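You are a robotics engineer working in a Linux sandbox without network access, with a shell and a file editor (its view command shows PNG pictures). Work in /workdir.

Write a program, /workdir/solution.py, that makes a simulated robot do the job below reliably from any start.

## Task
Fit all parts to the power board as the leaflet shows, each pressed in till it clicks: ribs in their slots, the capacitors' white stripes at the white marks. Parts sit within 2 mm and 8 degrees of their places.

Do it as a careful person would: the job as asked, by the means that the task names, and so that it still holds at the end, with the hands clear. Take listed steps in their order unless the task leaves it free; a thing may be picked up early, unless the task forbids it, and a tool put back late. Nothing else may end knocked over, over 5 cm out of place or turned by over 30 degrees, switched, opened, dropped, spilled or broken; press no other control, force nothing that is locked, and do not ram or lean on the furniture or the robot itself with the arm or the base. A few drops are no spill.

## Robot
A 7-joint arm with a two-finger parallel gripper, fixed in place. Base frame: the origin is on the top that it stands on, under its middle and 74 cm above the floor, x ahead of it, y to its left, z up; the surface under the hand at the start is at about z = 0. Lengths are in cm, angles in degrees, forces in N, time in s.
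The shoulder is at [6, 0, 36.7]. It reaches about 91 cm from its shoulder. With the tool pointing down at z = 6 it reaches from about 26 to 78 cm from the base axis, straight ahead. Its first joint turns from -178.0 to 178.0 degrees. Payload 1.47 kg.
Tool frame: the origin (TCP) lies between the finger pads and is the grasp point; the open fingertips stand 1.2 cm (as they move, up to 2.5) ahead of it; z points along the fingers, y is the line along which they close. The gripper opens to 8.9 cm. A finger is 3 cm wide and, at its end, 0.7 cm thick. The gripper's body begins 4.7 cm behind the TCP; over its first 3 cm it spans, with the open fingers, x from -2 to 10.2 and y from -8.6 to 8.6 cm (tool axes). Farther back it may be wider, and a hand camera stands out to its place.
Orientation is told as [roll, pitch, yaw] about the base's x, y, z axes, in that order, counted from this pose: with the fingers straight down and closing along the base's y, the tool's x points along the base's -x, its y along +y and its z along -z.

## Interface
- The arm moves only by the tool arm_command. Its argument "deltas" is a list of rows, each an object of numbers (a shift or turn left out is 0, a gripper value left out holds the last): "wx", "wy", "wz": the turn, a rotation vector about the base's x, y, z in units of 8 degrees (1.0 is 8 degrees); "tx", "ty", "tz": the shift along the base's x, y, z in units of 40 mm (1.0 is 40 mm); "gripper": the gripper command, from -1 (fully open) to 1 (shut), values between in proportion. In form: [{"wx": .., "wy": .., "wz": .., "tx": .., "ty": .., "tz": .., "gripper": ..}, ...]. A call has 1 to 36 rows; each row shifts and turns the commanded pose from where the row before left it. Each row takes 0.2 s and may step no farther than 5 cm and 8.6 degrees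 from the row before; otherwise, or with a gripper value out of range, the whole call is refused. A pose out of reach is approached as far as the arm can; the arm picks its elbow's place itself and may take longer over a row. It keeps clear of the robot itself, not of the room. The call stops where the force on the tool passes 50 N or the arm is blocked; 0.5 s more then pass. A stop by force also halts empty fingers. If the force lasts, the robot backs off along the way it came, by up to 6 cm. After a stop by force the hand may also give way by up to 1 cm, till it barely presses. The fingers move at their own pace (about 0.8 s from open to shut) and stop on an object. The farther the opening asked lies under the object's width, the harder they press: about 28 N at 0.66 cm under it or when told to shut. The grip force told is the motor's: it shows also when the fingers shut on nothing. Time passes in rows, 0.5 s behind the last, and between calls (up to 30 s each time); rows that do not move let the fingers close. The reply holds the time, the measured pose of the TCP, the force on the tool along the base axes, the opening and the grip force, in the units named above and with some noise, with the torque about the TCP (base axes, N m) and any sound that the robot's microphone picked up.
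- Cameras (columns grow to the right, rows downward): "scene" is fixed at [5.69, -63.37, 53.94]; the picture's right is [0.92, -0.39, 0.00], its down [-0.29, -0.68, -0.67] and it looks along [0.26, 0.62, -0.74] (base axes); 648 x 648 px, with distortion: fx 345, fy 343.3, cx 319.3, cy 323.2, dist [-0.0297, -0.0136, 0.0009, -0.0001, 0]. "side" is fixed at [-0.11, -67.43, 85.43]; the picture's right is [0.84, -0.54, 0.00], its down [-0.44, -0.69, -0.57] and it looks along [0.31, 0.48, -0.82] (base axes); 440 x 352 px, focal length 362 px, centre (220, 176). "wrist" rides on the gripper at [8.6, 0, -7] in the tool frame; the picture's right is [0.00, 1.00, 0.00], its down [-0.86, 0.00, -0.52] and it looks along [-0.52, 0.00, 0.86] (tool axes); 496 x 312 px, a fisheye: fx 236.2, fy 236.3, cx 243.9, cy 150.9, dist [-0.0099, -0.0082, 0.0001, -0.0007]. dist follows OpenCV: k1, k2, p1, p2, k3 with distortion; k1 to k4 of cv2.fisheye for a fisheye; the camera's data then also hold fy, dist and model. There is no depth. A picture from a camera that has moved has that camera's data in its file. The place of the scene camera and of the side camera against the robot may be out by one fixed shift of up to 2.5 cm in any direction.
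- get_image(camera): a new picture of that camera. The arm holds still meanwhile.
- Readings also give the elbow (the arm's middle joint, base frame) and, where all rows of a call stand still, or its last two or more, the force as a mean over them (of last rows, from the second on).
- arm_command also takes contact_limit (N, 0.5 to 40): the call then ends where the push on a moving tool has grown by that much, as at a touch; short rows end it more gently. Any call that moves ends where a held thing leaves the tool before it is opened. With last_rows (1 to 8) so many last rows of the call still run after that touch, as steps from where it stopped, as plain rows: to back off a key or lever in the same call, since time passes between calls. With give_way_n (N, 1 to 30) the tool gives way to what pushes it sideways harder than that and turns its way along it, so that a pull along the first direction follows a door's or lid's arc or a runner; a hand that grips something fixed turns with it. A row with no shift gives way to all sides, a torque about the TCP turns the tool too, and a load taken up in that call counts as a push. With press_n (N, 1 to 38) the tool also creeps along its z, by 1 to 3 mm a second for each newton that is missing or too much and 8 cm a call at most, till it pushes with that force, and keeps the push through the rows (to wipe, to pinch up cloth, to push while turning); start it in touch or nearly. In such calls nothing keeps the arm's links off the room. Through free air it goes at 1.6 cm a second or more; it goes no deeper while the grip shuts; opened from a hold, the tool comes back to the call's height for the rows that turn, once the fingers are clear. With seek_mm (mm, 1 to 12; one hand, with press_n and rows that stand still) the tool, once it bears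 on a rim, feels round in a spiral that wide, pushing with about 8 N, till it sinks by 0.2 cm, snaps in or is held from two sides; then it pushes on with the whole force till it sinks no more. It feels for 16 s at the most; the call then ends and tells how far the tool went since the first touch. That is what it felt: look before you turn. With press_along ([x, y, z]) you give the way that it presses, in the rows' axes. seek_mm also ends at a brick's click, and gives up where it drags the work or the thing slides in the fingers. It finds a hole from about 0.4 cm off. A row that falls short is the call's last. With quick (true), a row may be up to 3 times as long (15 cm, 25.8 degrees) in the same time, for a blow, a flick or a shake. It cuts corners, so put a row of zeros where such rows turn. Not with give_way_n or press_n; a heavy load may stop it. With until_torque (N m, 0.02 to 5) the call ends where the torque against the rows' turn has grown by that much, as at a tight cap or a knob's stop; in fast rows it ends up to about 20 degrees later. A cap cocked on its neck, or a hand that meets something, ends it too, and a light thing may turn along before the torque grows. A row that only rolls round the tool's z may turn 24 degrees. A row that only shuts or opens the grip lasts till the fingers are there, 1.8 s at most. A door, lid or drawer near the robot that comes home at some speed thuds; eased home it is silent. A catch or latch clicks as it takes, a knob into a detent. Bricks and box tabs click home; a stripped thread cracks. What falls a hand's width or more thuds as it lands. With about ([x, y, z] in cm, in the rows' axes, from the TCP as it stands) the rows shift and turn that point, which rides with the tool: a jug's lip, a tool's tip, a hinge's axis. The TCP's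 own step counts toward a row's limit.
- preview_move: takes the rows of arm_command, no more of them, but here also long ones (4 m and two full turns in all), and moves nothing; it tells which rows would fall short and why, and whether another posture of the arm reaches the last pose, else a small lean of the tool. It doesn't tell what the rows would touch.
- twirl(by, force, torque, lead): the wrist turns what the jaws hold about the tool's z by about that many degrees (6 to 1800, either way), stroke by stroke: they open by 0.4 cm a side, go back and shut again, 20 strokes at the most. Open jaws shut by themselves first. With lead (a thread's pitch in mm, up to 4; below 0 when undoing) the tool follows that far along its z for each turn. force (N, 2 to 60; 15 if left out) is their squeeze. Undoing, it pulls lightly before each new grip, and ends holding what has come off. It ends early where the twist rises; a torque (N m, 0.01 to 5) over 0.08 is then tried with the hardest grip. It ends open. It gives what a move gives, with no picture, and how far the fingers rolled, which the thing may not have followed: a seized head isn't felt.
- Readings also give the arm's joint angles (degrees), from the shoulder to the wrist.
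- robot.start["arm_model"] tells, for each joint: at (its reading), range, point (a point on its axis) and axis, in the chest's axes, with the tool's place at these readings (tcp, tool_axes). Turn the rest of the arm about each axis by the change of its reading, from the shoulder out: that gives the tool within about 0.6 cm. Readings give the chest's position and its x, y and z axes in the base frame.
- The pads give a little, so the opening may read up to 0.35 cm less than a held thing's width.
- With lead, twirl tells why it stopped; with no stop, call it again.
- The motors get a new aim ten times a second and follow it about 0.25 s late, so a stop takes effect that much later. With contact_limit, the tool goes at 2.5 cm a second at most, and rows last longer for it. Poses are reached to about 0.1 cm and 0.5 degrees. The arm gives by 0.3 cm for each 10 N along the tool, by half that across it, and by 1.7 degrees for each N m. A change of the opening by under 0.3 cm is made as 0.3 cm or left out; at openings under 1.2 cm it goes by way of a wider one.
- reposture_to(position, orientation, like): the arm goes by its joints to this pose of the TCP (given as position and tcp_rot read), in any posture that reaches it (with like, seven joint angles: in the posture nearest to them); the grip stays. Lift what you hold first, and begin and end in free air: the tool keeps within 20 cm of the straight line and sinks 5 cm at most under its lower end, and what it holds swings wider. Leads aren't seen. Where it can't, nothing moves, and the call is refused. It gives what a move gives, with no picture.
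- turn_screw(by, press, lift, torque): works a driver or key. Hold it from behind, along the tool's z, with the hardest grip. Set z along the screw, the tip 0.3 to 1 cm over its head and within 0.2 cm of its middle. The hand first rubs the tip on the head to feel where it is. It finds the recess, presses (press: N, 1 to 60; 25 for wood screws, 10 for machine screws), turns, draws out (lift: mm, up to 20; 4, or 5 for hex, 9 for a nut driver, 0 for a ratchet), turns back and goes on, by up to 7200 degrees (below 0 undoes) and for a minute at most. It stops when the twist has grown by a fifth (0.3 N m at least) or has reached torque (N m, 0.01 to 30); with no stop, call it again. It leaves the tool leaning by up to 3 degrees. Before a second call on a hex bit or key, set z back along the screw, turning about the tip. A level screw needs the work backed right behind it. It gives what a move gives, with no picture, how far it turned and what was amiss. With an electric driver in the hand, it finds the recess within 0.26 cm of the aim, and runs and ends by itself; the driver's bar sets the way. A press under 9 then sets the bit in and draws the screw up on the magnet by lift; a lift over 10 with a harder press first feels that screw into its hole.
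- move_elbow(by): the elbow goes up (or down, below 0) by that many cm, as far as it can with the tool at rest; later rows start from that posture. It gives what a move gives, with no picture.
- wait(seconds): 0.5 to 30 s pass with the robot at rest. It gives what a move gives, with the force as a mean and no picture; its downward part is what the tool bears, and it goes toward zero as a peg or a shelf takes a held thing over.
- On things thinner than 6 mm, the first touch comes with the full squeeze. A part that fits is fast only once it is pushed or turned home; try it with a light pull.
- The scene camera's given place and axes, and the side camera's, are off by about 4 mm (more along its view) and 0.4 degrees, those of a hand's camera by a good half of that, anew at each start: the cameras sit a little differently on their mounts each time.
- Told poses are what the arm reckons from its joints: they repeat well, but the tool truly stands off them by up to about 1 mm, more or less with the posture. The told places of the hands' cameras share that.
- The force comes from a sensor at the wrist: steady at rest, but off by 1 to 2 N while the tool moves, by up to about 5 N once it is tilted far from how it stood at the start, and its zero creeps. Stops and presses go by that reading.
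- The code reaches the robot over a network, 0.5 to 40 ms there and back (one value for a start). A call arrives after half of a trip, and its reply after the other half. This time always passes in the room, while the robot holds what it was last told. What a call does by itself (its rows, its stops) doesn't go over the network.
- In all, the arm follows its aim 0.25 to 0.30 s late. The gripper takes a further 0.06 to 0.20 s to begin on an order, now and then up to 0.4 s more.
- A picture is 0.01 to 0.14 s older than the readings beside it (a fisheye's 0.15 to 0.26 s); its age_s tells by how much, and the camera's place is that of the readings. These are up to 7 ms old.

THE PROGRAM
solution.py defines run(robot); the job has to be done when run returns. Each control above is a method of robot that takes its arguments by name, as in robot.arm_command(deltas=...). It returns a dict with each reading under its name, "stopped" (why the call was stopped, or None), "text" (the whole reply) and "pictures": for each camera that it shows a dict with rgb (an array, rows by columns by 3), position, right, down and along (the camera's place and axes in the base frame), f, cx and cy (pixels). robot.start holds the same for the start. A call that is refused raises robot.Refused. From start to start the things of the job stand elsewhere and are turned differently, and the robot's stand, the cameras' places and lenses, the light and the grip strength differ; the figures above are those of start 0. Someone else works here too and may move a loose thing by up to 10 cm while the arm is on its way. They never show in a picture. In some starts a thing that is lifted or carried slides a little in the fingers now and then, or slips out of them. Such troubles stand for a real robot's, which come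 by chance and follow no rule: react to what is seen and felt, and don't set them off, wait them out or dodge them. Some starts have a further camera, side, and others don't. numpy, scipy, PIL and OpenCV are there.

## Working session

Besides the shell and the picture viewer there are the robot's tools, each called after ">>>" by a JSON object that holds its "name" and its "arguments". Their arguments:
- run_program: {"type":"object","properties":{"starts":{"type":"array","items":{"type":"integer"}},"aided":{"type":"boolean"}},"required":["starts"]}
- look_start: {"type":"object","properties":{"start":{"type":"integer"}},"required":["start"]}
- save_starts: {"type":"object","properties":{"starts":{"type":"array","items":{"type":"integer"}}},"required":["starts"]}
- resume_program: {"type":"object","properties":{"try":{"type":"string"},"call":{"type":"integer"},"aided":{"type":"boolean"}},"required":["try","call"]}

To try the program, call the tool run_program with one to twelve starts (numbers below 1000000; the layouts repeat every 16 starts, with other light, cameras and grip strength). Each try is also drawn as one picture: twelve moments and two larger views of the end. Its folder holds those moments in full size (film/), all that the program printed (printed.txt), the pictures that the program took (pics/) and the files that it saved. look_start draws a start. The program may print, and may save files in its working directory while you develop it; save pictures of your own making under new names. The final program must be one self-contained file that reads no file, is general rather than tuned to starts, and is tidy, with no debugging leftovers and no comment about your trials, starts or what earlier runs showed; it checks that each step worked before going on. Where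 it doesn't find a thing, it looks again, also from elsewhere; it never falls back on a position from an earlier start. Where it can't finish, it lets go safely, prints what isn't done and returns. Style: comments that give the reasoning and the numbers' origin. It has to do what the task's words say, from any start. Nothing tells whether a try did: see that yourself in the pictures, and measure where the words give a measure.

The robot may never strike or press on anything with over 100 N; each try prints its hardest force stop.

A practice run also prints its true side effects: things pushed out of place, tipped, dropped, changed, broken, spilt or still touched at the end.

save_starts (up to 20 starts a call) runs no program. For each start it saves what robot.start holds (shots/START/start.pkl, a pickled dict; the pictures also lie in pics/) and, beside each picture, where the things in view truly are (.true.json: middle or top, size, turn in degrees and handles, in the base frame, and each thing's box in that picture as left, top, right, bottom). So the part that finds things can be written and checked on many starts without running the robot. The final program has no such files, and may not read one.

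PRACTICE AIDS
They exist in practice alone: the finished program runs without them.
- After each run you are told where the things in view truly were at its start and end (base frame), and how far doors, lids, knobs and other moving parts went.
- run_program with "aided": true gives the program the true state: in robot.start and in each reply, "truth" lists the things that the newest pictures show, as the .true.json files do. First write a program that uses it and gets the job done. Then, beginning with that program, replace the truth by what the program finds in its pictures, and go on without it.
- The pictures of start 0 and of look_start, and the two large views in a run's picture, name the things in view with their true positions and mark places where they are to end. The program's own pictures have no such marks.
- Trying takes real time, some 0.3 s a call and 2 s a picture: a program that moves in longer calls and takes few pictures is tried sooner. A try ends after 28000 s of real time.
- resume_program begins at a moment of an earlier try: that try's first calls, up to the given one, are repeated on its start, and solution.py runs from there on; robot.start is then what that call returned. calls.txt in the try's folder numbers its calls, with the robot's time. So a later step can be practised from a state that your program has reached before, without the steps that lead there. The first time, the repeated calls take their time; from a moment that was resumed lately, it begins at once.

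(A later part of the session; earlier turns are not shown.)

```bash
cd /workdir/dev; cat src/45_parts.py src/50_bench.py
```

```text
# --------------------------------------------------------------------- finding parts

class Blob:
    """Something of a part's colour that hasn't been made out."""

    def __init__(self, hue, place, strength):
        self.hue, self.place, self.strength = hue, place, strength
        self.solid = tube(*place[:2], (0, max(place[2] + 2, 3)), 2.4, GREY)
        self.real = strength > (0.2 if hue == "black" else 0.08)        # shadows pass for a weak black


class Part:
    """A part. sure: its pose is beyond doubt. socket: the one that it has been pressed into."""

    def __init__(self, kind, T, sure):
        self.kind, self.T, self.sure, self.socket = kind, T, sure, None


def sightings(views, known, unreadable, centre, radius):
    """Blobs, strongest first: where the views agree on a colour that no known solid explains.

    unreadable(hue) gives the solids before which that colour means nothing.
    """
    cell, model = 0.4 if radius < 20 else 0.6, Model(known)
    span = np.arange(-radius, radius, cell)
    points = centre * [1, 1, 0] + np.stack(np.meshgrid(span, span, np.arange(0.4, 6.8, cell), indexing="ij"), -1)
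    votes, counts = np.zeros((2, len(HUES)) + points.shape[:3], np.float32)
    for view in views:
        whole, image = Patch(view), blur(view.image, 0.7)
        depth, faces = whole.render(model, np.eye(4))
        pixel = view.sample(np.arange(depth.size).reshape(depth.shape), points, 0)
        seen = view.open_sight().ravel()[pixel] & (np.linalg.norm(points - whole.origin, axis=-1) < depth.ravel()[pixel])
        per_cm = view.focal[0] / max(whole.origin[2], 12)
        for n, hue in enumerate(HUES):
            explained = hue_mask(model.colours, hue)[faces] & (faces >= 0) | np.isfinite(whole.depth_of(unreadable(hue)))
            explained = grow(explained, 1 + 0.25 * per_cm)
            coloured = hue_mask(image, hue) & ~explained
            coloured = ~grow(~grow(coloured, 0.5 * per_cm), 0.5 * per_cm)       # over ribs, lids and sheen
            telling = seen & ~explained.ravel()[pixel]
            votes[n] += telling & coloured.ravel()[pixel]
            counts[n] += telling
    blobs = []
    for hue, share in zip(HUES, votes / (counts + 0.4)):
        filled = ndimage.gaussian_filter(share ** 3, 0.7 / cell, mode="constant")
        peaks = (filled == ndimage.maximum_filter(filled, int(3 / cell))) & (filled > 0.04)
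        blobs += [Blob(hue, place, strength) for place, strength in zip(points[peaks], filled[peaks])]
    return sorted(blobs, key=lambda blob: -blob.strength)


def watching(views, model, T, others, cell, slack=0.3, way=Match):
    """Matches for the views that show the pose T, in cells of about that size (cm)."""
    views = [view for view in views if view.inside(view.project(T[:3, 3]), 8)]
    steps = [max(1, round(cell * view.focal[0] / apart(view.T, T)[0])) for view in views]
    return [way(view, model, T, others, step, 1 + (step > 1 or cell < 0.06), slack) for view, step in zip(views, steps)]


def alike(kind, A, B):
    """Whether two poses come to the same. A lying capacitor may roll as it likes, and
    which end of a terminal block is its top is settled by screws_seen."""
    if kind is CAPACITOR and lean(A[:3, 2]) > 45:
        return A[:3, 2] @ B[:3, 2] > 0.85
    same = [pose()] + [pose(yaw=180)] * kind.twofold + [END_OVER_END] * (kind in (SHORT, LONG))
    return min(apart(A, B @ other)[1] for other in same) < 30


END_OVER_END = pose(rotation=turn(Y, 180))


def screws_seen(views, kind, T, others):
    """Above 0 where T has a terminal block's screws at the right end, below 0 if at the other.

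    The least green fifth of an end is 0.2 as green as the rest with screws, 0.85 without.
    """
    strip = np.stack(np.meshgrid(np.linspace(-1, 1, 15) * (kind.half[0] - 0.25), np.linspace(-0.3, 0.3, 5), 1.5), -1)
    evidence = 0
    for view in views:
        facing = unit(view.T[:3, 3] - T[:3, 3]) @ T[:3, 2]
        points = carry(T, strip.reshape(-1, 3) * np.sign(facing))
        front = view.sample(Patch(view).depth_of(others + view.hand), points, 0)
        if abs(facing) > 0.35 and np.all(front > np.linalg.norm(points - view.T[:3, 3], axis=1) - 0.3):
            r, g, b = np.moveaxis(blur(view.image, 0.5), -1, 0)
            least, most = np.percentile(view.sample((2 * g - r - b) / (r + g + b + 20), points), (20, 85))
            if most > 0.25:
                evidence += np.sign(facing) * (abs(facing) - 0.25) * (0.58 - max(least, 0) / most)
    return evidence


RESTING = [turn(Z, yaw) @ face for yaw in range(0, 360, 30)
           for face in (turn(X, 0), turn(X, 90), turn(X, -90), turn(X, 180), turn(Y, 90), turn(Y, -90))]
FITS = 0.48     # a part in its true pose has a share of 0.1 to 0.45, in a false one mostly over 0.55


def improve(guesses, matches, softens):
    """Align each guess (kind, pose); gives the distinct results as (kind, fit), best first."""
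    fits, distinct = [], []
    for kind, T in guesses:
        for match in matches:
            match.model = kind
        fits.append((kind, align(matches, T, softens)))
    for kind, fit in sorted(fits, key=lambda f: f[1].left):
        if not any(kind is other and alike(kind, fit.T, kept.T) for other, kept in distinct):
            distinct.append((kind, fit))
    return distinct


def leading(fits, count):
    return [(kind, fit.T) for kind, fit in fits[:count]]


def rough_guesses(views, kinds, place, others, way):
    """The likeliest kinds and poses near a place, from every way that they could rest."""
    anything = Kind("part", (2.7, 2.7, 2.3), kinds[0].hue, [tube(0, 0, (-2.3, 2.3), 2.7, GREY)], (0, 0, 0))
    matches = watching(views, anything, pose(place), others, 0.25, 0.5, way)
    guesses = [(kind, pose((*place[:2], max(place[2], np.abs(R[2]) @ kind.half)), R)) for kind in kinds for R in RESTING]
    fits = improve(guesses, matches, (2, 1, 0.5))
    return leading(improve(leading(fits, 14), matches, np.repeat((1, 0.5, 0), 3)), 3)


def recognise(views, kinds, guesses, others):
    """The first guess has the outline right, but the part may be any way round within it.
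    Gives the part that explains the views best and its share, or 1 if it can't be real."""
    kind, T = guesses[0]
    spins = [turn(Z, yaw) @ turn(X, flip) for yaw in range(0, 360, 20) for flip in (0, 180)]
    guesses = guesses + [(other, T @ pose(rotation=R)) for other in kinds if np.abs(other.half - kind.half).max() < 0.6
                         for R in (spins if other is CAPACITOR else QUARTER_TURNS)
                         if abs(np.abs(R[2]) @ other.half - kind.half[2]) < 0.7]
    matches = [m for way in (Match, Outline) for m in watching(views, kind, T, others, 0.14, 0.6, way)]
    fits = improve(leading(improve(guesses, matches, (0.5, 0)), 4), matches, (0.5, 0, 0, 0, 0))
    kind, T = leading(fits, 1)[0]
    sure = len(fits) == 1 or fits[1][1].left > fits[0][1].left + 0.4
    if kind in (SHORT, LONG):
        screws = screws_seen(views, kind, T, others)
        T, sure = T if screws > 0 else T @ END_OVER_END, sure and abs(screws) > 0.07
    fit = align(watching(views, kind, T, others, 0.07), T, (0.5, 0, 0, 0))
    # A deep shadow or another black thing can pass for a relay, but never fits as sharply.
    real = fit.T[2, 3] > -0.5 and (fit.edges > 0.72 and fit.share < 0.38 if kind is RELAY else fit.edges > 0.3)
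    return Part(kind, fit.T, sure and fit.share < FITS and fit.shown > 4), fit.share if real else 1


def steadied(kind, T, floor):
    """The pose made exactly level, if it's within a fit's error of resting flat on the floor
    (a lying choke or card never does), else None."""
    k = np.abs(T[2, :3]).argmax()
    up, height = T[:3, k] * np.sign(T[2, k]), kind.half[k]
    if kind is CAPACITOR and k < 2:
        up = unit(Z - T[2, 2] * T[:3, 2])
    if lean(up) > 5 or abs(T[2, 3] - floor - height) > 0.3 or k < 2 and kind in (CHOKE, CONTROL, DRIVER):
        return None
    return nudged(T, np.r_[0, 0, floor + height - T[2, 3], np.cross(up, Z)])


# ---------------------------------------------------------------------------- bench

# The robot's own stand, its foot and the pole on the stand (from the scene camera).
STAND = [box((-15, 13), (-14, 20), (0, 10), BLACK), tube(6, 0, (0, 30), 7.5, WHITE), tube(-12, 17, (0, 90), 6, BLACK)]
# Places to look over, in the board's frame: along it, and further round where that isn't enough.
ALONG = [(-30, 3, 0), (-11, -7, 0), (11, -7, 0), (30, 3, 0)]
ROUND = [(38, 14, 0), (25, -22, 0), (0, -25, 0), (-30, -22, 0), (-38, 16, 0)]


def across(a, b):
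    return np.linalg.norm(np.subtract(a, b)[..., :2], axis=-1)


class Bench:
    """What is known of the table and the things on it."""

    def __init__(self, arm, eye):
        self.arm, self.eye = arm, eye
        self.places, self.leaflets, self.wall = {}, [], []
        self.parts, self.blobs, self.examined = [], [], []
        self.table = self.bare = None       # masks over PLAN

    def solids(self, without=None):
        """What may hide a thing in a picture."""
        fixtures = [moved(fixture.solids, T) for fixture, T in self.places.items() if fixture is not without]
        parts = [moved(part.kind.solids, part.T) for part in self.parts if part is not without]
        return sum(fixtures + parts, STAND[:1] + self.leaflets)

    def room(self, without=()):
        """What the hand must keep clear of. Till the leaflets are found they may be anywhere."""
        if not self.wall:
            return Room(STAND + [tube(6, 0, (0, 27), 95, WHITE)])
        fixtures = [moved(fixture.hull, T) for fixture, T in self.places.items()]
        parts = [moved(part.kind.solids, part.T) for part in self.parts if part not in without]
        blobs = [blob.solid for blob in self.blobs if blob.real and blob not in without]
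        return Room(sum(fixtures + parts, STAND + self.leaflets + self.wall + blobs))

    def loose(self):
        return [part for part in self.parts if not part.socket]

    def set_board(self, T):
        self.places[BOARD] = T
        for part in self.parts:
            if part.socket:
                part.T = T @ part.socket.seat

    def nest_at(self, place, kinds):
        """The kind and seat of a nest or socket at a place, for one of these kinds."""
        for fixture, T in self.places.items():
            for socket in fixture.sockets:
                if socket.kind in kinds and across((T @ socket.seat)[:3, 3], place) < 1.3:
                    return socket.kind, T @ socket.seat
        return None, None

    def find_board(self):
        """Swing round the robot, nearest first, till a picture shows the board."""
        shoulder, room = self.arm.chain.shoulder, self.room()
        here = heading(self.arm.tool[:3, 3] - shoulder)
        for radius in (38, 52):
            for azimuth in sorted(range(-105, 106, 35), key=lambda a: abs(a - here)):
                place = shoulder * [1, 1, 0] + turn(Z, azimuth) @ X * radius
                view = self.eye.overlook(place, room, furthest=48)
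                view.gain = TABLE[1] / np.percentile(view.rgb[..., 1], 70)
                board, _, agreement = find_fixture(BOARD, [view], across(PLAN, place) < 28)
                if agreement > 0.38:        # the board gives 0.5 and more, other things under 0.3
                    self.eye.gain = table_gain([view], board)
                    return board
        raise Trouble("the board isn't to be seen")

    def survey(self, widely=False):
        """Look over the table from above, forget what was loose and find it all anew."""
        board, room = self.places[BOARD] if self.places else self.find_board(), self.room()
        places = carry(board, ALONG + ROUND * widely)
        if across(places[0], self.arm.tool[:3, 3]) > across(places[-1], self.arm.tool[:3, 3]):
            places = places[::-1]
        views = [self.eye.overlook(place, room) for place in places]
        self.eye.gain = table_gain(views, board)
        for view in views:
            view.gain = self.eye.gain
        self.parts, self.examined = [part for part in self.parts if part.socket], []
        self.find_fixtures(views, board)
        self.map_table(views)
        self.blobs = self.sightings(views, board[:3, 3], 55)
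        board, close, room = self.places[BOARD], [], self.room()
        for x in (-5, 5, 5, -5):
            close.append(self.eye.look_at(carry(board, (x, 0, 3)), room, close, distances=(22, 27)))
        self.set_board(self.eye.calibrate(close, board, self.solids(without=BOARD)))
        for view in views + close:
            view.T = view.told @ self.eye.mount
        self.blobs = self.sightings(views + close, board[:3, 3], 55)
        for block in (CARD_BLOCK, RING_BLOCK):
            if block in self.places:
                self.examine_block(block)

    def find_fixtures(self, views, board):
        fitted = [solid for part in self.parts for solid in moved(part.kind.solids, part.T)]
        nearest = sorted(views, key=lambda view: apart(view.T, board)[0])[:2]
        fit, agreement = fit_fixture(BOARD, nearest, board, fitted)
        if agreement < 0.3:
            elsewhere, _, better = find_fixture(BOARD, views, across(PLAN, board[:3, 3]) < 15)
            fit.T = elsewhere if better > agreement else fit.T
        self.places = {}
        self.set_board(board := levelled(fit.T))
        leaflets = [T for T, contrast in find_leaflets(views, board) if contrast > 0.2]
        self.leaflets = [solid for T in leaflets for solid in moved(LEAFLET, T)]
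        # The leaflets stand with their backs to a wall.
        back = max([carry(inverse(board), T[:3, 3])[1] for T in leaflets] + [12]) + 19.5
        self.wall = moved([box(110, (back, back + 8), (0, 90), WHITE)], board)
        x, y, _ = np.moveaxis(carry(inverse(board), PLAN), -1, 0)
        beside = (np.abs(x) < 45) & (y > -28) & (y < 18) & ((np.abs(x) > 18) | (y < -13))
        for block in (RING_BLOCK, CARD_BLOCK):
            T, likeness, agreement = find_fixture(block, views, beside, self.solids())
            if likeness + agreement > 0.65:
                self.places[block] = T
                beside &= across(PLAN, T[:3, 3]) > 12

    def map_table(self, views):
        """Bare table has the table's hue, in light or shade; the table is the hull of that."""
        plan, seen = plan_view(views, 0)
        ratio = np.log((blur(plan, 1) + 1) / TABLE)
        self.bare = ~grow(~(seen & (np.ptp(ratio, axis=-1) < 0.12) & (np.abs(ratio.mean(-1) + 0.2) < 0.6)), 2)
        regions, _ = ndimage.label(self.bare)
        sizes = np.bincount(regions.ravel()) * PLAN_CELL ** 2
        self.bare &= sizes[regions] > 150
        self.table = np.zeros(self.bare.shape, np.uint8)
        if self.bare.any():
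            cv2.fillConvexPoly(self.table, cv2.convexHull(cv2.findNonZero(np.uint8(self.bare))), 1)

    def sightings(self, views, centre, radius):
        def unreadable(hue):
            return self.leaflets + (moved(BOARD.frame, self.places[BOARD]) if hue == "black" else [])

        return [blob for blob in sightings(views, self.solids(), unreadable, centre, radius)
                if across(blob.place, centre) < radius - 1
                and self.table[tuple(np.clip((blob.place[:2] + PLAN_SPAN) / PLAN_CELL, 0, len(PLAN) - 1).astype(int))]]

    def examine_block(self, block):
        views, room, centre = [], self.room(), carry(self.places[block], 2 * Z)
        for _ in range(3):
            views.append(self.eye.look_at(centre, room, views, distances=(21, 26, 31)))
        self.places[block] = levelled(fit_fixture(block, views, self.places[block], self.solids(without=block))[0].T)
        self.digest(views, centre, 14)
        self.places[block] = levelled(fit_fixture(block, views, self.places[block], self.solids(without=block))[0].T)

    def examine(self, place):
        """Look at a place from three sides, and from more while a part there is in doubt."""
        self.examined.append(place)
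        views, room, axis = [], self.room(), None
        for count in range(1, 7):
            views.append(self.eye.look_at(place, room, views, axis=axis))
            if count >= 3:
                self.digest(views[-4:], place, 9)
                there = [part for part in self.loose() if across(part.T[:3, 3], place) < 2.5]
                unknown = [blob for blob in self.blobs if blob.real and across(blob.place, place) < 2.5]
                if all(part.sure for part in there) and (there or not unknown or count > 3):
                    break
                axis = there[0].T[:3, 2] if there and lean(there[0].T[:3, 2]) > 45 else None

    def digest(self, views, centre, radius):
        """Bring what is known round a place up to date with close views of it."""
        for part in self.loose():
            if across(part.T[:3, 3], centre) < radius - 1:
                fit = self.refit(part, views, 0.5) if part.sure else None
                if fit is None or fit.share > FITS and fit.shown > 4 or apart(fit.T, part.T)[0] > 0.7:
                    self.parts.remove(part)
                elif fit.share < FITS:
                    part.T = fit.T
        tried = []
        for _ in range(3):
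            blobs, found = self.sightings(views, centre, radius), []
            for blob in blobs:
                blob.real = blob.strength > (0.36 if blob.hue == "black" else 0.15)     # seen close, parts give more
                if blob.real and all(across(blob.place, place) > 2 for place in tried):
                    part = self.make_out(blob, views)
                    tried.append(blob.place if part is None else part.T[:3, 3])
                    if part is not None:
                        self.parts.append(part)
                        found.append(part)
            for part in found:      # each fits better once its neighbours are known
                part.T = self.refit(part, views, 0.3).T
            if not found:
                break
        self.blobs = blobs + [blob for blob in self.blobs if across(blob.place, centre) > radius - 1
                              and all(across(blob.place, part.T[:3, 3]) > 2 for part in self.loose())]

    def make_out(self, blob, views):
        """The part that a blob is, or None. A nest there says what to try first."""
        kinds, others = [kind for kind in KINDS if kind.hue == blob.hue], self.solids()
        views = [view for view in views if view.inside(view.project(blob.place), 25)]
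        if len(views) < 2:
            return None
        nested, seat = self.nest_at(blob.place, kinds)
        readings = [recognise(views, [nested], [(nested, seat)], others)] if nested else []
        for way in (Outline, Match):
            if not any(share < FITS for _, share in readings):
                readings.append(recognise(views, kinds, rough_guesses(views, kinds, blob.place, others, way), others))
        part, share = min(readings, key=lambda reading: reading[1])
        apart_from_all = all(apart(part.T, other.T)[0] > 1.2 for other in self.parts)
        return part if share < FITS + 0.07 and apart_from_all else None

    def refit(self, part, views, doubt):
        """Fit a part that is within about doubt cm of its pose; level, if it rests flat."""
        matches = watching(views, part.kind, part.T, self.solids(without=part), 0.06, doubt + 0.2)
        prior = belief(doubt * np.array([1, 1, 1, 15, 15, 15]))
        if not matches:
            return Fit(part.T, 0 * prior, np.zeros(6))
        fit = align(matches, part.T, (1, 1, 0.5, 0, 0, 0), (part.T, prior))
        _, seat = self.nest_at(fit.T[:3, 3], [part.kind])
        level = steadied(part.kind, fit.T, 0 if seat is None else seat[2, 3] - part.kind.half[2])
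        return fit if level is None else align(matches, level, (0, 0, 0), (level, FLAT + belief([1, 1, 1, 9, 9, 9])))

    def spots(self, room, count=3):
        """Places on the bare table, with room round them, that the arm reaches with ease."""
        free = self.bare & (room.height(PLAN) == 0)
        space = ndimage.distance_transform_edt(free) * PLAN_CELL
        costs = np.abs(across(PLAN, self.arm.chain.shoulder) - 46) / 10 + np.maximum(8 - space, 0) / 2
        costs += across(PLAN, self.places[BOARD][:3, 3]) / 40 + 100 * (space < 3.5)
        spots = []
        while len(spots) < count and costs.min() < 100:
            spots.append((PLAN.reshape(-1, 3)[costs.argmin()], costs.min()))
            costs[across(PLAN, spots[-1][0]) < 10] = 100
        return spots
```

```bash
cd /workdir/dev; cat src/55_plan.py src/60_hand.py src/70_job.py xlog.py
```

```text
# ------------------------------------------------------------------------- planning

@functools.lru_cache(maxsize=None)
def grasps_of(kind):
    """The ways to hold a kind of part: the tool's poses in its frame, the widths, and costs.

    Both pads must bear, well inside their edges, on the widest thing between them. A wide
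    patch near the part's middle holds best; pins and blades are a last resort.
    """
    points, found = skin(kind.solids, 0.2), []
    for closing, first, extra in ((X, Z, 0), (Z, X, 1.5), (Y, Z, 0))[:3 - (kind is CAPACITOR)]:
        for angle in range(0, 360, 15):
            ahead = turn(closing, angle) @ first
            R = np.array([np.cross(closing, ahead), closing, ahead]).T
            x, y, z = (points @ R).T
            for side, deep in itertools.product(np.linspace(-1.2, 1.2, 5), np.arange(-1.5, 2.2, 0.2)):
                within = np.minimum(np.minimum(1.5 - np.abs(x - side), deep - z), z - deep + 3.8)
                if within.max() < 0.2:
                    continue
                faces = y[within > -0.12].min(), y[within > -0.12].max()
                patches = [np.c_[x, z][(within > 0.15) & (np.abs(y - face) < 0.04)] for face in faces]
                if min(map(len, patches)) < 4:
                    continue
                hold, middles = min(np.sqrt(p.var(0).sum()) for p in patches), [p.mean(0) for p in patches]
                if hold > 0.22 and across(*middles) < 0.6:
                    width, middle = faces[1] - faces[0], np.mean(middles, 0)
                    G = pose(R @ (side, np.mean(faces), deep - tip_reach(width)), R)
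                    cost = extra + 0.6 / hold + 0.2 * np.linalg.norm(middle) + 0.4 * abs(side - middle[0])
                    found += [(G @ pose(yaw=flip), round(width, 1), cost) for flip in (0, 180)]
    return tuple(np.array(column) for column in zip(*found))


def roll_of(part):
    """The turn about its axis that brings a lying capacitor's y up."""
    return pose(yaw=heading(part.T[2, :2]) - 90 if part.kind is CAPACITOR else 0)


def grasps_on(part):
    """A capacitor is round: lying, it's held about level; on end, from any side."""
    G, widths, costs = grasps_of(part.kind)
    if part.kind is not CAPACITOR:
        return G, widths, costs
    if abs(part.T[2, 2]) < 0.9:
        spins = [(roll_of(part) @ pose(yaw=yaw), abs(yaw) / 20) for yaw in (0, -20, 20)]
    else:
        steep = G[:, 2, 2] * np.sign(part.T[2, 2]) < (-0.8 if part.T[2, 2] > 0 else -0.4)
        G, widths, costs = G[steep], widths[steep], costs[steep]
        spins = [(pose(yaw=yaw), 0) for yaw in range(0, 180, 15)]
    return (np.vstack([spin @ G for spin, _ in spins]), np.tile(widths, len(spins)),
            np.hstack([costs + extra for _, extra in spins]))


MARGINS, TIGHTNESS = (0, 0.1, 0.25, 0.4, 0.6), (1e3, 2.5, 0.9, 0.3, 0)      # cm, and what each costs


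def opening_for(width, margin):
    return width + 2 * margin + 0.3


def margins_at(room, tools, widths):
    """The widest margin that the hand keeps at each pose, opened by as much; 0 for none."""
    kept = np.zeros(len(tools))
    for width in np.unique(widths):
        left = np.flatnonzero(widths == width)
        for margin in MARGINS[1:]:
            left = left[room.takes_hand(tools[left], width, opening_for(width, margin), margin)]
            kept[left] = margin
    return kept


def way_out(tool):
    """The steepest way up along which the pads keep their distance from a part's sides."""
    return unit(Z - tool[2, 1] * tool[:3, 1])


class Goal:
    """Where a part is to go: on the table or into a fixture's socket. final: to be pressed home."""

    def __init__(self, T, cost=0.0, fixture=None, socket=None, final=False):
        self.T, self.cost, self.fixture, self.socket, self.final = T, cost, fixture, socket, final


class Move:
    """A grasp G (the tool in the part's frame) with its margin, and the goal that it serves."""

    def __init__(self, cost, part, G, width, margin, goal):
        self.cost, self.part, self.G, self.width, self.margin, self.goal = cost, part, G, width, margin, goal


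class Planner:
    """Chooses grasps and goals. failed: tool poses at which a grasp has gone wrong."""

    def __init__(self, bench):
        self.bench, self.chain, self.failed = bench, bench.arm.chain, []

    def effort(self, tool, room):
        posture, cost = self.chain.best(tool, room, step=8.0)
        if posture is not None and posture[3] > 130:    # a folded arm must also be able to rise
            cost = max(cost, self.chain.best(shifted(tool, 5 * Z), room, step=8.0)[1])
        return cost / 2

    def next_move(self, part, socket, without=()):
        """Into the socket if it stands upright; else stand it up; else lay it where that can be done."""
        room = self.bench.room(without=(part, *without))
        seat = self.bench.places[BOARD] @ socket.seat
        seats = [Goal(seat @ pose(yaw=yaw), 0, BOARD, socket, True) for yaw in (0, 180)[:1 + part.kind.twofold]]
        move = self.choose(part, seats, room, steepest=31) if lean(part.T[:3, 2]) < 20 else None
        if move is None:
            move = self.choose(part, self.stands(part, room), room, base=4)
        return self.lay_aside(part, room) if move is None or move.cost > 13 and self.lay_aside(part, room) else move

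    def lay_aside(self, part, room):
        moves = [self.choose(part, goals, room, base=8) for goals in self.beds(part, room)]
        return min(filter(None, moves), key=lambda move: move.cost, default=None)

    def stands(self, part, room):
        """Places to stand a part up. A capacitor is too unsteady on its pins without a ring round it."""
        if part.kind is not CAPACITOR:
            return [Goal(pose(spot + part.kind.half[2] * Z, yaw=yaw), cost / 2)
                    for spot, cost in self.bench.spots(room) for yaw in range(0, 360, 30)]
        goals = []
        for fixture, place in self.bench.places.items():
            for socket in fixture.sockets:
                seat = place @ socket.seat
                empty = room.height(seat[:3, 3], 1.0) < seat[2, 3] - 1 and across(seat[:3, 3], part.T[:3, 3]) > 1
                if socket.kind is CAPACITOR and empty:
                    above = min(self.effort(pose(seat[:3, 3] + 3 * Z, turn(Z, yaw) @ DOWN), room) for yaw in (0, 120, 240))
                    cost = min(above, 5) + 4 * (fixture is BOARD)
                    goals += [Goal(seat @ pose(yaw=yaw), cost, fixture, socket) for yaw in range(0, 360, 24)]
        return goals

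    def beds(self, part, room):
        """For each side that a part can lie on, places where a leaning hand can take it up."""
        spots, points = self.bench.spots(room), skin(part.kind.solids, 1.0)
        sides = [(turn(X, 90), 0), (turn(X, -90), 1.5 * (part.kind.rib is not None)), (turn(Y, 90), 1.5), (turn(Y, -90), 1.5)]
        for R, extra in sides[:2] if part.kind in (CHOKE, CONTROL, DRIVER) else sides:
            goals, height = [], -(points @ R[2]).min()
            for (spot, cost), yaw in itertools.product(spots, range(0, 360, 45)):
                T = pose(spot + height * Z, turn(Z, yaw) @ R)
                leaning = pose(spot + 3 * Z, turn(Z, heading(-T[:3, 2])) @ turn(Y, -58) @ DOWN)
                goals.append(Goal(T @ inverse(roll_of(part)), extra + cost / 2 + self.effort(leaning, room)))
            yield goals

    def choose(self, part, goals, room, steepest=70, base=0):
        """The cheapest move to one of the goals (which all lean alike), or None."""
        if not goals:
            return None
        G, widths, costs = grasps_on(part)
        leans = [lean(-(T @ G)[:, :3, 2]) for T in (part.T, goals[0].T)]
        able = (leans[0] < 70) & (leans[1] < steepest) & (np.abs((part.T @ G)[:, 2, 1]) < 0.65)
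        costs = base + costs + (leans[0] / 60) ** 2 + (leans[1] / 10 if steepest < 45 else (leans[1] / 45) ** 2)
        G, widths, costs = G[able], widths[able], costs[able]
        tools = part.T @ G
        margins = margins_at(room, tools, widths)
        for n in np.flatnonzero((margins > 0) & (np.abs(tools[:, 2, 1]) > 0.1)):
            path = line(tools[n], shifted(tools[n], 3 * way_out(tools[n])), 1.0)
            margins[n] = min(margins[n], margins_at(room, path, np.full(len(path), widths[n])).min())
        costs += np.interp(margins, MARGINS, TIGHTNESS)
        for tool in self.failed:
            near = np.linalg.norm(tools[:, :3, 3] - tool[:3, 3], axis=1) < 2.5
            costs += 2 * (near & (np.einsum("nij,ij->n", tools[:, :3, :3], tool[:3, :3]) > 2.88))
        # Grasps that point the same way cost the arm about the same.
        ways = np.unique(np.round(G[:, :3, :3], 2).reshape(-1, 9) + 0.0, axis=0, return_inverse=True)[1].ravel()
        for way in np.unique(ways[margins > 0]):
            same = np.flatnonzero(ways == way)
            costs[same] += self.effort(tools[same[costs[same].argmin()]], room)
        best = Move(100, *[None] * 5)
        for goal in sorted(goals, key=lambda goal: goal.cost):
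            left, tried = np.flatnonzero(costs + goal.cost < best.cost), set()
            totals = costs[left] + goal.cost + np.interp(margins_at(room, goal.T @ G[left], widths[left]), MARGINS, TIGHTNESS)
            for total, n in sorted(zip(totals, left)):
                if total < best.cost and ways[n] not in tried:
                    tried.add(ways[n])
                    total += self.effort(goal.T @ G[n], room)
                    if total < best.cost:
                        best = Move(total, part, G[n], widths[n], margins[n], goal)
        return best if best.part else None


# ------------------------------------------------------------------------- handling

class Changed(Trouble):
    """The things aren't as they were believed to be; the table must be looked over again."""


class Hand:
    """Takes, carries, sets down and presses. hold: the held part's pose in the tool frame."""

    def __init__(self, bench):
        self.bench, self.arm, self.eye = bench, bench.arm, bench.eye
        self.part = self.hold = self.width = None

    def take(self, move):
        arm, bench, part = self.arm, self.bench, move.part
        tool = part.T @ move.G
        tips = carry(tool, hand_points(2.0, 2.0)[0])[:, 2].min()
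        rise = max(3, carry(part.T, part.kind.corners)[..., 2].max() + 1 - tips) * way_out(tool)
        arm.opening = opening_for(move.width, move.margin)
        arm.travel(shifted(tool, rise), bench.room())
        # A last look: it may have been moved meanwhile.
        fit = bench.refit(part, [self.eye.snap()], 0.12)
        if fit.share > FITS + 0.12 or apart(fit.T, part.T)[0] > 0.6:
            raise Changed(f"the {part.kind.name} isn't where it was")
        tool, part.T = shifted(tool, (fit.T - part.T)[:3, 3] * [1, 1, 0]), fit.T
        arm.must(arm.glide(shifted(tool, 0.8 * rise), rest=1))
        part.sure = False
        if arm.glide(tool, pace=0.5, contact_limit=6, rest=1):
            raise Trouble("the fingers met something")
        arm.settle(tool)
        arm.set_opening(0)
        if abs(arm.width - move.width) > 0.3 + 0.03 * move.width:
            raise Trouble(f"the grip is {arm.width:.2f} wide, not {move.width:.2f}")
        # The pads centre it and square it up; what is off in their plane stays so.
        planned, axis = inverse(move.G), move.G[2, :3] * (part.kind is CAPACITOR)
        off = offset(inverse(arm.tool) @ part.T, planned)
        bench.parts.remove(part)
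        self.part, self.width = part, arm.width
        self.set_hold(nudged(planned, off * [1, 0, 1, 0, 1, 0] + np.r_[0, 0, 0, axis * (axis @ off[3:])]))
        if arm.glide(shifted(arm.aim, 2.4 * Z), pace=0.4, contact_limit=14, rest=1):
            raise Trouble("it doesn't come up freely")
        self.check_hold(self.eye.snap())

    def set_hold(self, hold):
        self.hold, self.arm.load = hold, carry(hold, skin(self.part.kind.solids, 0.8))

    def check_hold(self, view):
        """See how the part sits in the fingers: it can shift and tip in the pads' plane."""
        kind, T, axes = self.part.kind, self.arm.tool @ self.hold, self.arm.tool[:3, :3]
        if self.arm.width < 0.5 * self.width:
            raise Changed(f"the {kind.name} has slipped out")
        others, spin = self.bench.solids(), 3 if kind is CAPACITOR else 0.7
        fit = align(watching([view], kind, T, others, 0.05, 0.6), T, (2, 1, 1, 0.5, 0, 0, 0, 0),
                    (T, belief([0.2, 0.03, 0.2, 0.7, 3, spin], axes)))
        self.set_hold(inverse(self.arm.tool) @ fit.T)
        return fit

    def check_socket(self, view, goal):
        """The goal as this picture shows it, which cancels the arm's own error at this posture."""
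        place, at = self.bench.places[goal.fixture], goal.socket.floor[:3, 3]
        near = Model(goal.fixture.frame + [solid for socket in goal.fixture.sockets
                                           if across(socket.floor[:3, 3], at) < 7.5 for solid in socket.solids])
        others = self.bench.solids(without=goal.fixture) + moved(self.part.kind.solids, self.arm.tool @ self.hold)
        match = Match(view, near, place, others, slack=0.5)
        fit = align([match], place, (1, 1, 0.5, 0, 0, 0), (place, belief([0.15, 0.15, 0.03, 0.05, 0.05, 0.3])), True)
        T = fit.T @ inverse(place) @ goal.T
        return pose([*T[:2, 3], goal.T[2, 3]], T[:3, :3]), fit

    def approach(self, goal):
        """Bring the part to just over its goal; gives the goal's pose as seen from there."""
        arm, room = self.arm, self.bench.room()
        rim = goal.socket.kind.depth if goal.socket else 0
        arm.travel(shifted(goal.T, (rim + 1.3) * Z) @ inverse(self.hold), room)
        for _ in range(3):
            view, before = self.eye.snap(), self.hold
            self.check_hold(view)
            T = self.check_socket(view, goal)[0] if goal.socket else goal.T
            if not room.takes_hand((T @ inverse(self.hold))[None], self.width, self.width + 0.4, 0)[0]:
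                raise Trouble("the way it sits in the fingers leaves them no room")
            shift, tip = apart(self.hold, before)
            if shift < 0.25 and tip < 4:
                break
            arm.must(arm.glide(shifted(T, (rim + 1.3) * Z) @ inverse(self.hold), rest=1))
        over = shifted(T, (rim + 0.45) * Z) @ inverse(self.hold)
        arm.must(arm.glide(over, pace=0.5, rest=1))
        arm.settle(over)
        return T

    def height_over(self, T):
        return (self.arm.tool @ self.hold)[2, 3] - T[2, 3]

    def set_down(self, goal):
        """Lower the part on to the table or into a nest till it touches, and let go."""
        arm = self.arm
        for attempt in range(3):
            T = self.approach(goal)
            bias = arm.force[2]
            arm.glide(shifted(T, -0.6 * Z) @ inverse(self.hold), pace=0.15, contact_limit=3)
            rim = goal.socket.kind.depth if goal.socket else 0
            if goal.socket and self.height_over(T) > rim - 0.4:
                arm.press(bias + 9, seek_mm=3 + attempt)
                arm.press(bias + 1)
            if self.height_over(T) < max(rim - 0.4, 0.45):
                break
            arm.must(arm.glide(shifted(arm.aim, 1.5 * Z), pace=0.5))
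        else:
            raise Trouble("it doesn't go down there")
        part = self.part
        part.T, part.sure = T, goal.T[2, 2] > 0.9 and part.kind is not CAPACITOR
        self.let_go()
        self.bench.parts.append(part)

    def let_go(self):
        """Open as far as there is room, and rise."""
        arm = self.arm
        margin = margins_at(self.bench.room(), arm.tool[None], np.round([arm.width], 1))[0]
        arm.set_opening(opening_for(arm.width, margin))
        self.part = arm.load = None
        arm.glide(shifted(arm.aim, 3.5 * way_out(arm.tool)), pace=0.8, rest=1)

    def insert(self, goal):
        """Into the board's socket, and home."""
        arm, part, depth = self.arm, self.part, self.part.kind.depth
        for attempt in range(3):
            T = self.approach(goal)
            bias, firm = arm.force[2], 0.7 * arm.grip       # it slides in the fingers at about the grip's force
            clicked = self.push(bias + 9)
            if not clicked and self.height_over(T) > depth - 0.15:
                clicked = self.push(bias + 13, seek_mm=3 + attempt)
            clicked = clicked or self.push(bias + firm)
            if not clicked and self.height_over(T) > depth - 0.3:
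                clicked = self.push(bias + firm, seek_mm=3 + attempt)
            arm.press(bias + 1)
            if not clicked:
                self.check_hold(self.eye.snap())
            if clicked or self.height_over(T) < max(depth - 0.3, 0.7):
                break
            arm.must(arm.glide(shifted(arm.aim, (depth + 1.3 - self.height_over(T)) * Z), pace=0.5))
        else:
            raise Trouble("it doesn't find its way in")
        part.T, part.socket = self.bench.places[BOARD] @ goal.socket.seat, goal.socket
        self.let_go()
        self.bench.parts.append(part)
        return clicked or self.press_home(part)

    def push(self, force, **options):
        self.arm.press(force, **options)
        return "snap" in self.arm.heard or "click" in self.arm.heard

    def press_home(self, part):
        """Press on its top with the shut fingertips; a card's edge must lie across their seam."""
        arm, room = self.arm, self.bench.room(without=[part])
        top = carry(part.T, part.kind.half[2] * Z)
        yaws = (90, 270, 60, 120, 240, 300) if part.kind in (CONTROL, DRIVER) else range(0, 360, 30)
        tools = np.array([pose(top + tip_reach(0) * Z, part.T[:3, :3] @ turn(Z, yaw) @ DOWN) for yaw in yaws])
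        costs = np.interp(margins_at(room, tools, np.zeros(len(tools))), MARGINS, TIGHTNESS)
        costs += [arm.chain.best(tool, room, arm.joints)[1] for tool in tools]
        tool = tools[costs.argmin()]
        arm.set_opening(0)
        arm.travel(shifted(tool, 1.6 * Z), self.bench.room())
        arm.settle(shifted(tool, 1.6 * Z))
        bias = arm.force[2]
        clicked = any(self.push(bias + force) for force in (12, 24, 32, 38))
        arm.press(bias + 1)
        height = arm.tool[2, 3] - tool[2, 3]
        arm.glide(shifted(arm.aim, 3 * Z), pace=0.8, rest=1)
        return clicked or height < 0.2


# ------------------------------------------------------------------------------ job

class Job:
    def __init__(self, robot):
        self.arm = Arm(robot)
        self.bench = Bench(self.arm, Eye(self.arm))
        self.planner, self.hand = Planner(self.bench), Hand(self.bench)

    def choose(self, socket):
        """The best move towards filling a socket. It looks on while what it knows is awkward."""
        bench, kind = self.bench, socket.kind
        while True:
            parts = [part for part in bench.loose() if part.kind is kind]
            moves = list(filter(None, (self.planner.next_move(part, socket) for part in parts)))
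            move = min(moves, key=lambda m: m.cost + 2 * (not m.part.sure), default=None)
            blobs = [blob for blob in bench.blobs if blob.hue == kind.hue
                     and all(across(blob.place, place) > 3 for place in bench.examined)]
            if move and not move.part.sure and all(across(move.part.T[:3, 3], p) > 1 for p in bench.examined[-1:]):
                bench.examine(move.part.T[:3, 3])
            elif move:
                return move
            elif blobs:
                centre = bench.places[BOARD][:3, 3]
                bench.examine(max(blobs, key=lambda b: b.strength - across(b.place, centre) / 100).place)
            elif parts:
                return self.make_room(parts, socket)
            else:
                raise Changed(f"no {kind.name} is to be seen")

    def make_room(self, parts, socket):
        """A move that takes a neighbour out of the way of one of these parts."""
        bench = self.bench
        for part in parts:
            place = part.T[:3, 3]
            move = self.planner.next_move(part, socket, [b for b in bench.blobs if across(b.place, place) < 6])
            if move:
                return move
            for other in sorted(bench.loose(), key=lambda other: across(other.T[:3, 3], place))[1:]:
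                if across(other.T[:3, 3], place) < 9 and self.planner.next_move(part, socket, [other]):
                    move = self.planner.lay_aside(other, bench.room(without=[other]))
                    if move:
                        return move
        raise Trouble(f"the fingers can't get at the {socket.kind.name}")

    def fill(self, socket):
        """Move after move till the socket holds its part."""
        bench, hand = self.bench, self.hand
        for _ in range(12):
            move = None
            try:
                move = self.choose(socket)
                hand.take(move)
                if move.goal.final:
                    if hand.insert(move.goal):
                        return True
                    raise Trouble("it didn't click")
                hand.set_down(move.goal)
                bench.examined.append(np.full(3, 1e3))
            except Trouble as trouble:
                print(f"{socket.kind.name}: {trouble}")
                if move:
                    self.planner.failed.append(move.part.T @ move.G)
                self.recover(isinstance(trouble, Changed))
        return False

    def recover(self, changed):
        hand, arm = self.hand, self.arm
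        hand.let_go()
        self.bench.survey(widely=True)

    def run(self):
        self.bench.survey()
        for socket in BOARD.sockets:
            if not self.fill(socket):
                print("Not done:", socket.kind.name)
                break
        self.arm.glide(shifted(self.arm.aim, 10 * Z))
import pickle, time, traceback, sys
np.set_printoptions(suppress=True,precision=2,linewidth=200)
LOG=[]; ST={'reply':{},'job':None,'truth':[],'t0':time.time()}
def desc(T): return '%s%s'%(np.round(T[:3,3],2),np.round(Rotation.from_matrix(T[:3,:3]).as_euler('xyz',degrees=True),1))
def say(*a): print('%4.0f'%ST['reply'].get('time_s',0),*a,flush=True)
_note=Arm.note
def note(self,reply): ST['reply']={k:v for k,v in reply.items() if k not in('pictures','truth')}; _note(self,reply)
Arm.note=note
def state():
    j=ST['job']; b=j.bench; h=j.hand
    return dict(places={f.name:T for f,T in b.places.items()},parts=[(p.kind.name,p.T,p.sure,p.socket and BOARD.sockets.index(p.socket)) for p in b.parts],
      blobs=[(x.hue,x.place,x.strength,x.real) for x in b.blobs],held=h.part and h.part.kind.name,hold=h.hold,mount=b.eye.mount,gain=b.eye.gain,leaflets=[s.T for s in b.leaflets],wall=b.wall and b.wall[0].T,tool=j.arm.tool,joints=j.arm.joints)
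def _logged(self):
    o=self.arm.robot.get_image(camera="wrist"); p=o["pictures"]["wrist"]; ST['truth']=o.get('truth',[])
    names=[f.name for f in traceback.extract_stack()[-6:-1]]
    q=dict(p); q['rgb']=cv2.imencode('.png',p['rgb'])[1]
    LOG.append(('/'.join(names),q,ST['reply'],ST['truth'],state()))
    view=View(p,self.mount,self.gain); w=self.arm.width
    view.hand=moved(finger_solids(w,w)+bulk_solids(w)[:5],self.arm.tool); view.n=len(LOG)-1
    return view
Eye.snap=_logged
def terr(kind,T,axes=np.eye(3)):
    c=[t for t in ST['truth'] if t['name']==kind.name]
    if not c: return ''
    tr=min(c,key=lambda t:np.linalg.norm(T[:3,3]-t['centre'])); mid=carry(T,(0,.1*(kind.rib is not None),0))
    ya=(heading(T[:3,0])-tr['yaw']+180)%360-180
    if kind.twofold: ya=(ya+90)%180-90
    return 'ERR%s tilt %.0f/%d yaw %.0f'%((mid-tr['centre'])@axes,lean(T[:3,2]),tr['tilt'],ya)
def wrap(cls,name,before=None,after=None):
    f=getattr(cls,name)
    def g(self,*a,**k):
        s=before(self,*a,**k) if before else None
        r=f(self,*a,**k)
        if after: after(self,r,s,*a,**k)
        return r
    setattr(cls,name,g)
def dm(m):
    t0,t1=m.part.T@m.G,m.goal.T@m.G
    return '%s at %s cost %.1f w %.1f mg %.2f lean %.0f->%.0f %s %s'%(m.part.kind.name,m.part.T[:3,3].round(0),m.cost,m.width,m.margin,lean(-t0[:3,2]),lean(-t1[:3,2]),m.goal.fixture.name[-10:] if m.goal.fixture else 'table','FINAL' if m.goal.final else 'up' if m.goal.T[2,2]>.9 else 'lying')
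wrap(Hand,'take',lambda s,m:say('TAKE',dm(m)),lambda s,r,b,m:say('  took w %.2f grip %.0f'%(s.arm.width,s.arm.grip)))
wrap(Bench,'refit',None,lambda s,r,b,p,v,d:len(v)==1 and say('  hover #%d sh %.2f e %.2f moved %s'%(v[0].n,r.share,r.edges,r.T[:3,3]-p.T[:3,3]),terr(p.kind,r.T)))
wrap(Hand,'check_hold',lambda s,v:s.hold,lambda s,r,b,v:say('  hold #%d sh %.2f e %.2f d %s'%(v.n,r.share,r.edges,(offset(s.hold,b)*[1,1,1,57,57,57])[[0,2,4,5]]),terr(s.part.kind,s.arm.tool@s.hold)))
def _cs(s,r,b,v,g): ST['T']=r[0]; say('  socket d %s e %.2f'%(r[0][:2,3]-g.T[:2,3],r[1].edges))
wrap(Hand,'check_socket',None,_cs)
def _pr(s,r,b,force,**k):
    h=ST['job'].hand; T=ST.get('T')
    if force>3 or s.heard or r: say('  press %.0f%s'%(force,' seek' if k else ''),'f',s.force.round(0),'off',(s.tool@h.hold)[:3,3]-T[:3,3] if h.part else s.tool[:3,3],s.heard,r or '',[l for l in ST['reply']['text'].splitlines() if 'seek' in l.lower() or 'felt' in l or 'sank' in l][:1] if k else '')
wrap(Arm,'press',None,_pr)
wrap(Hand,'let_go',lambda s:s.part and say('  let go at',(s.arm.tool@s.hold)[:3,3],'f',s.arm.force.round(0)))
def _ex(s,r,b,place):
    say('EXAMINE',np.round(place),'#%d-%d'%(b,len(LOG)-1),' | '.join('%s%s %s'%(p.kind.name[:5],'' if p.sure else '?',terr(p.kind,p.T)) for p in s.loose() if across(p.T[:3,3],place)<3),[(x.hue[:3],round(float(x.strength),2)) for x in s.blobs if x.real and across(x.place,place)<8])
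wrap(Bench,'examine',lambda s,p:len(LOG),_ex)
wrap(Bench,'survey',None,lambda s,r,b,**k:say('SURVEY #%d'%len(LOG),'mount',desc(s.eye.mount),[desc(T) for T in s.places.values()],[p.kind.name[:3]+'?'*(not p.sure) for p in s.loose()],'real %.0f'%(time.time()-ST['t0'])))
def run(robot):
    ST['job']=j=Job(robot); ST['t0']=time.time()
    try: j.run()
    except BaseException: print(traceback.format_exc()[-1500:])
    finally:
        say('END fitted',sum(bool(p.socket) for p in j.bench.parts),'real %.0f'%(time.time()-ST['t0']))
        pickle.dump(LOG,open('log.pkl','wb')); pickle.dump((j.bench.bare,j.bench.table),open('table.pkl','wb'))
```

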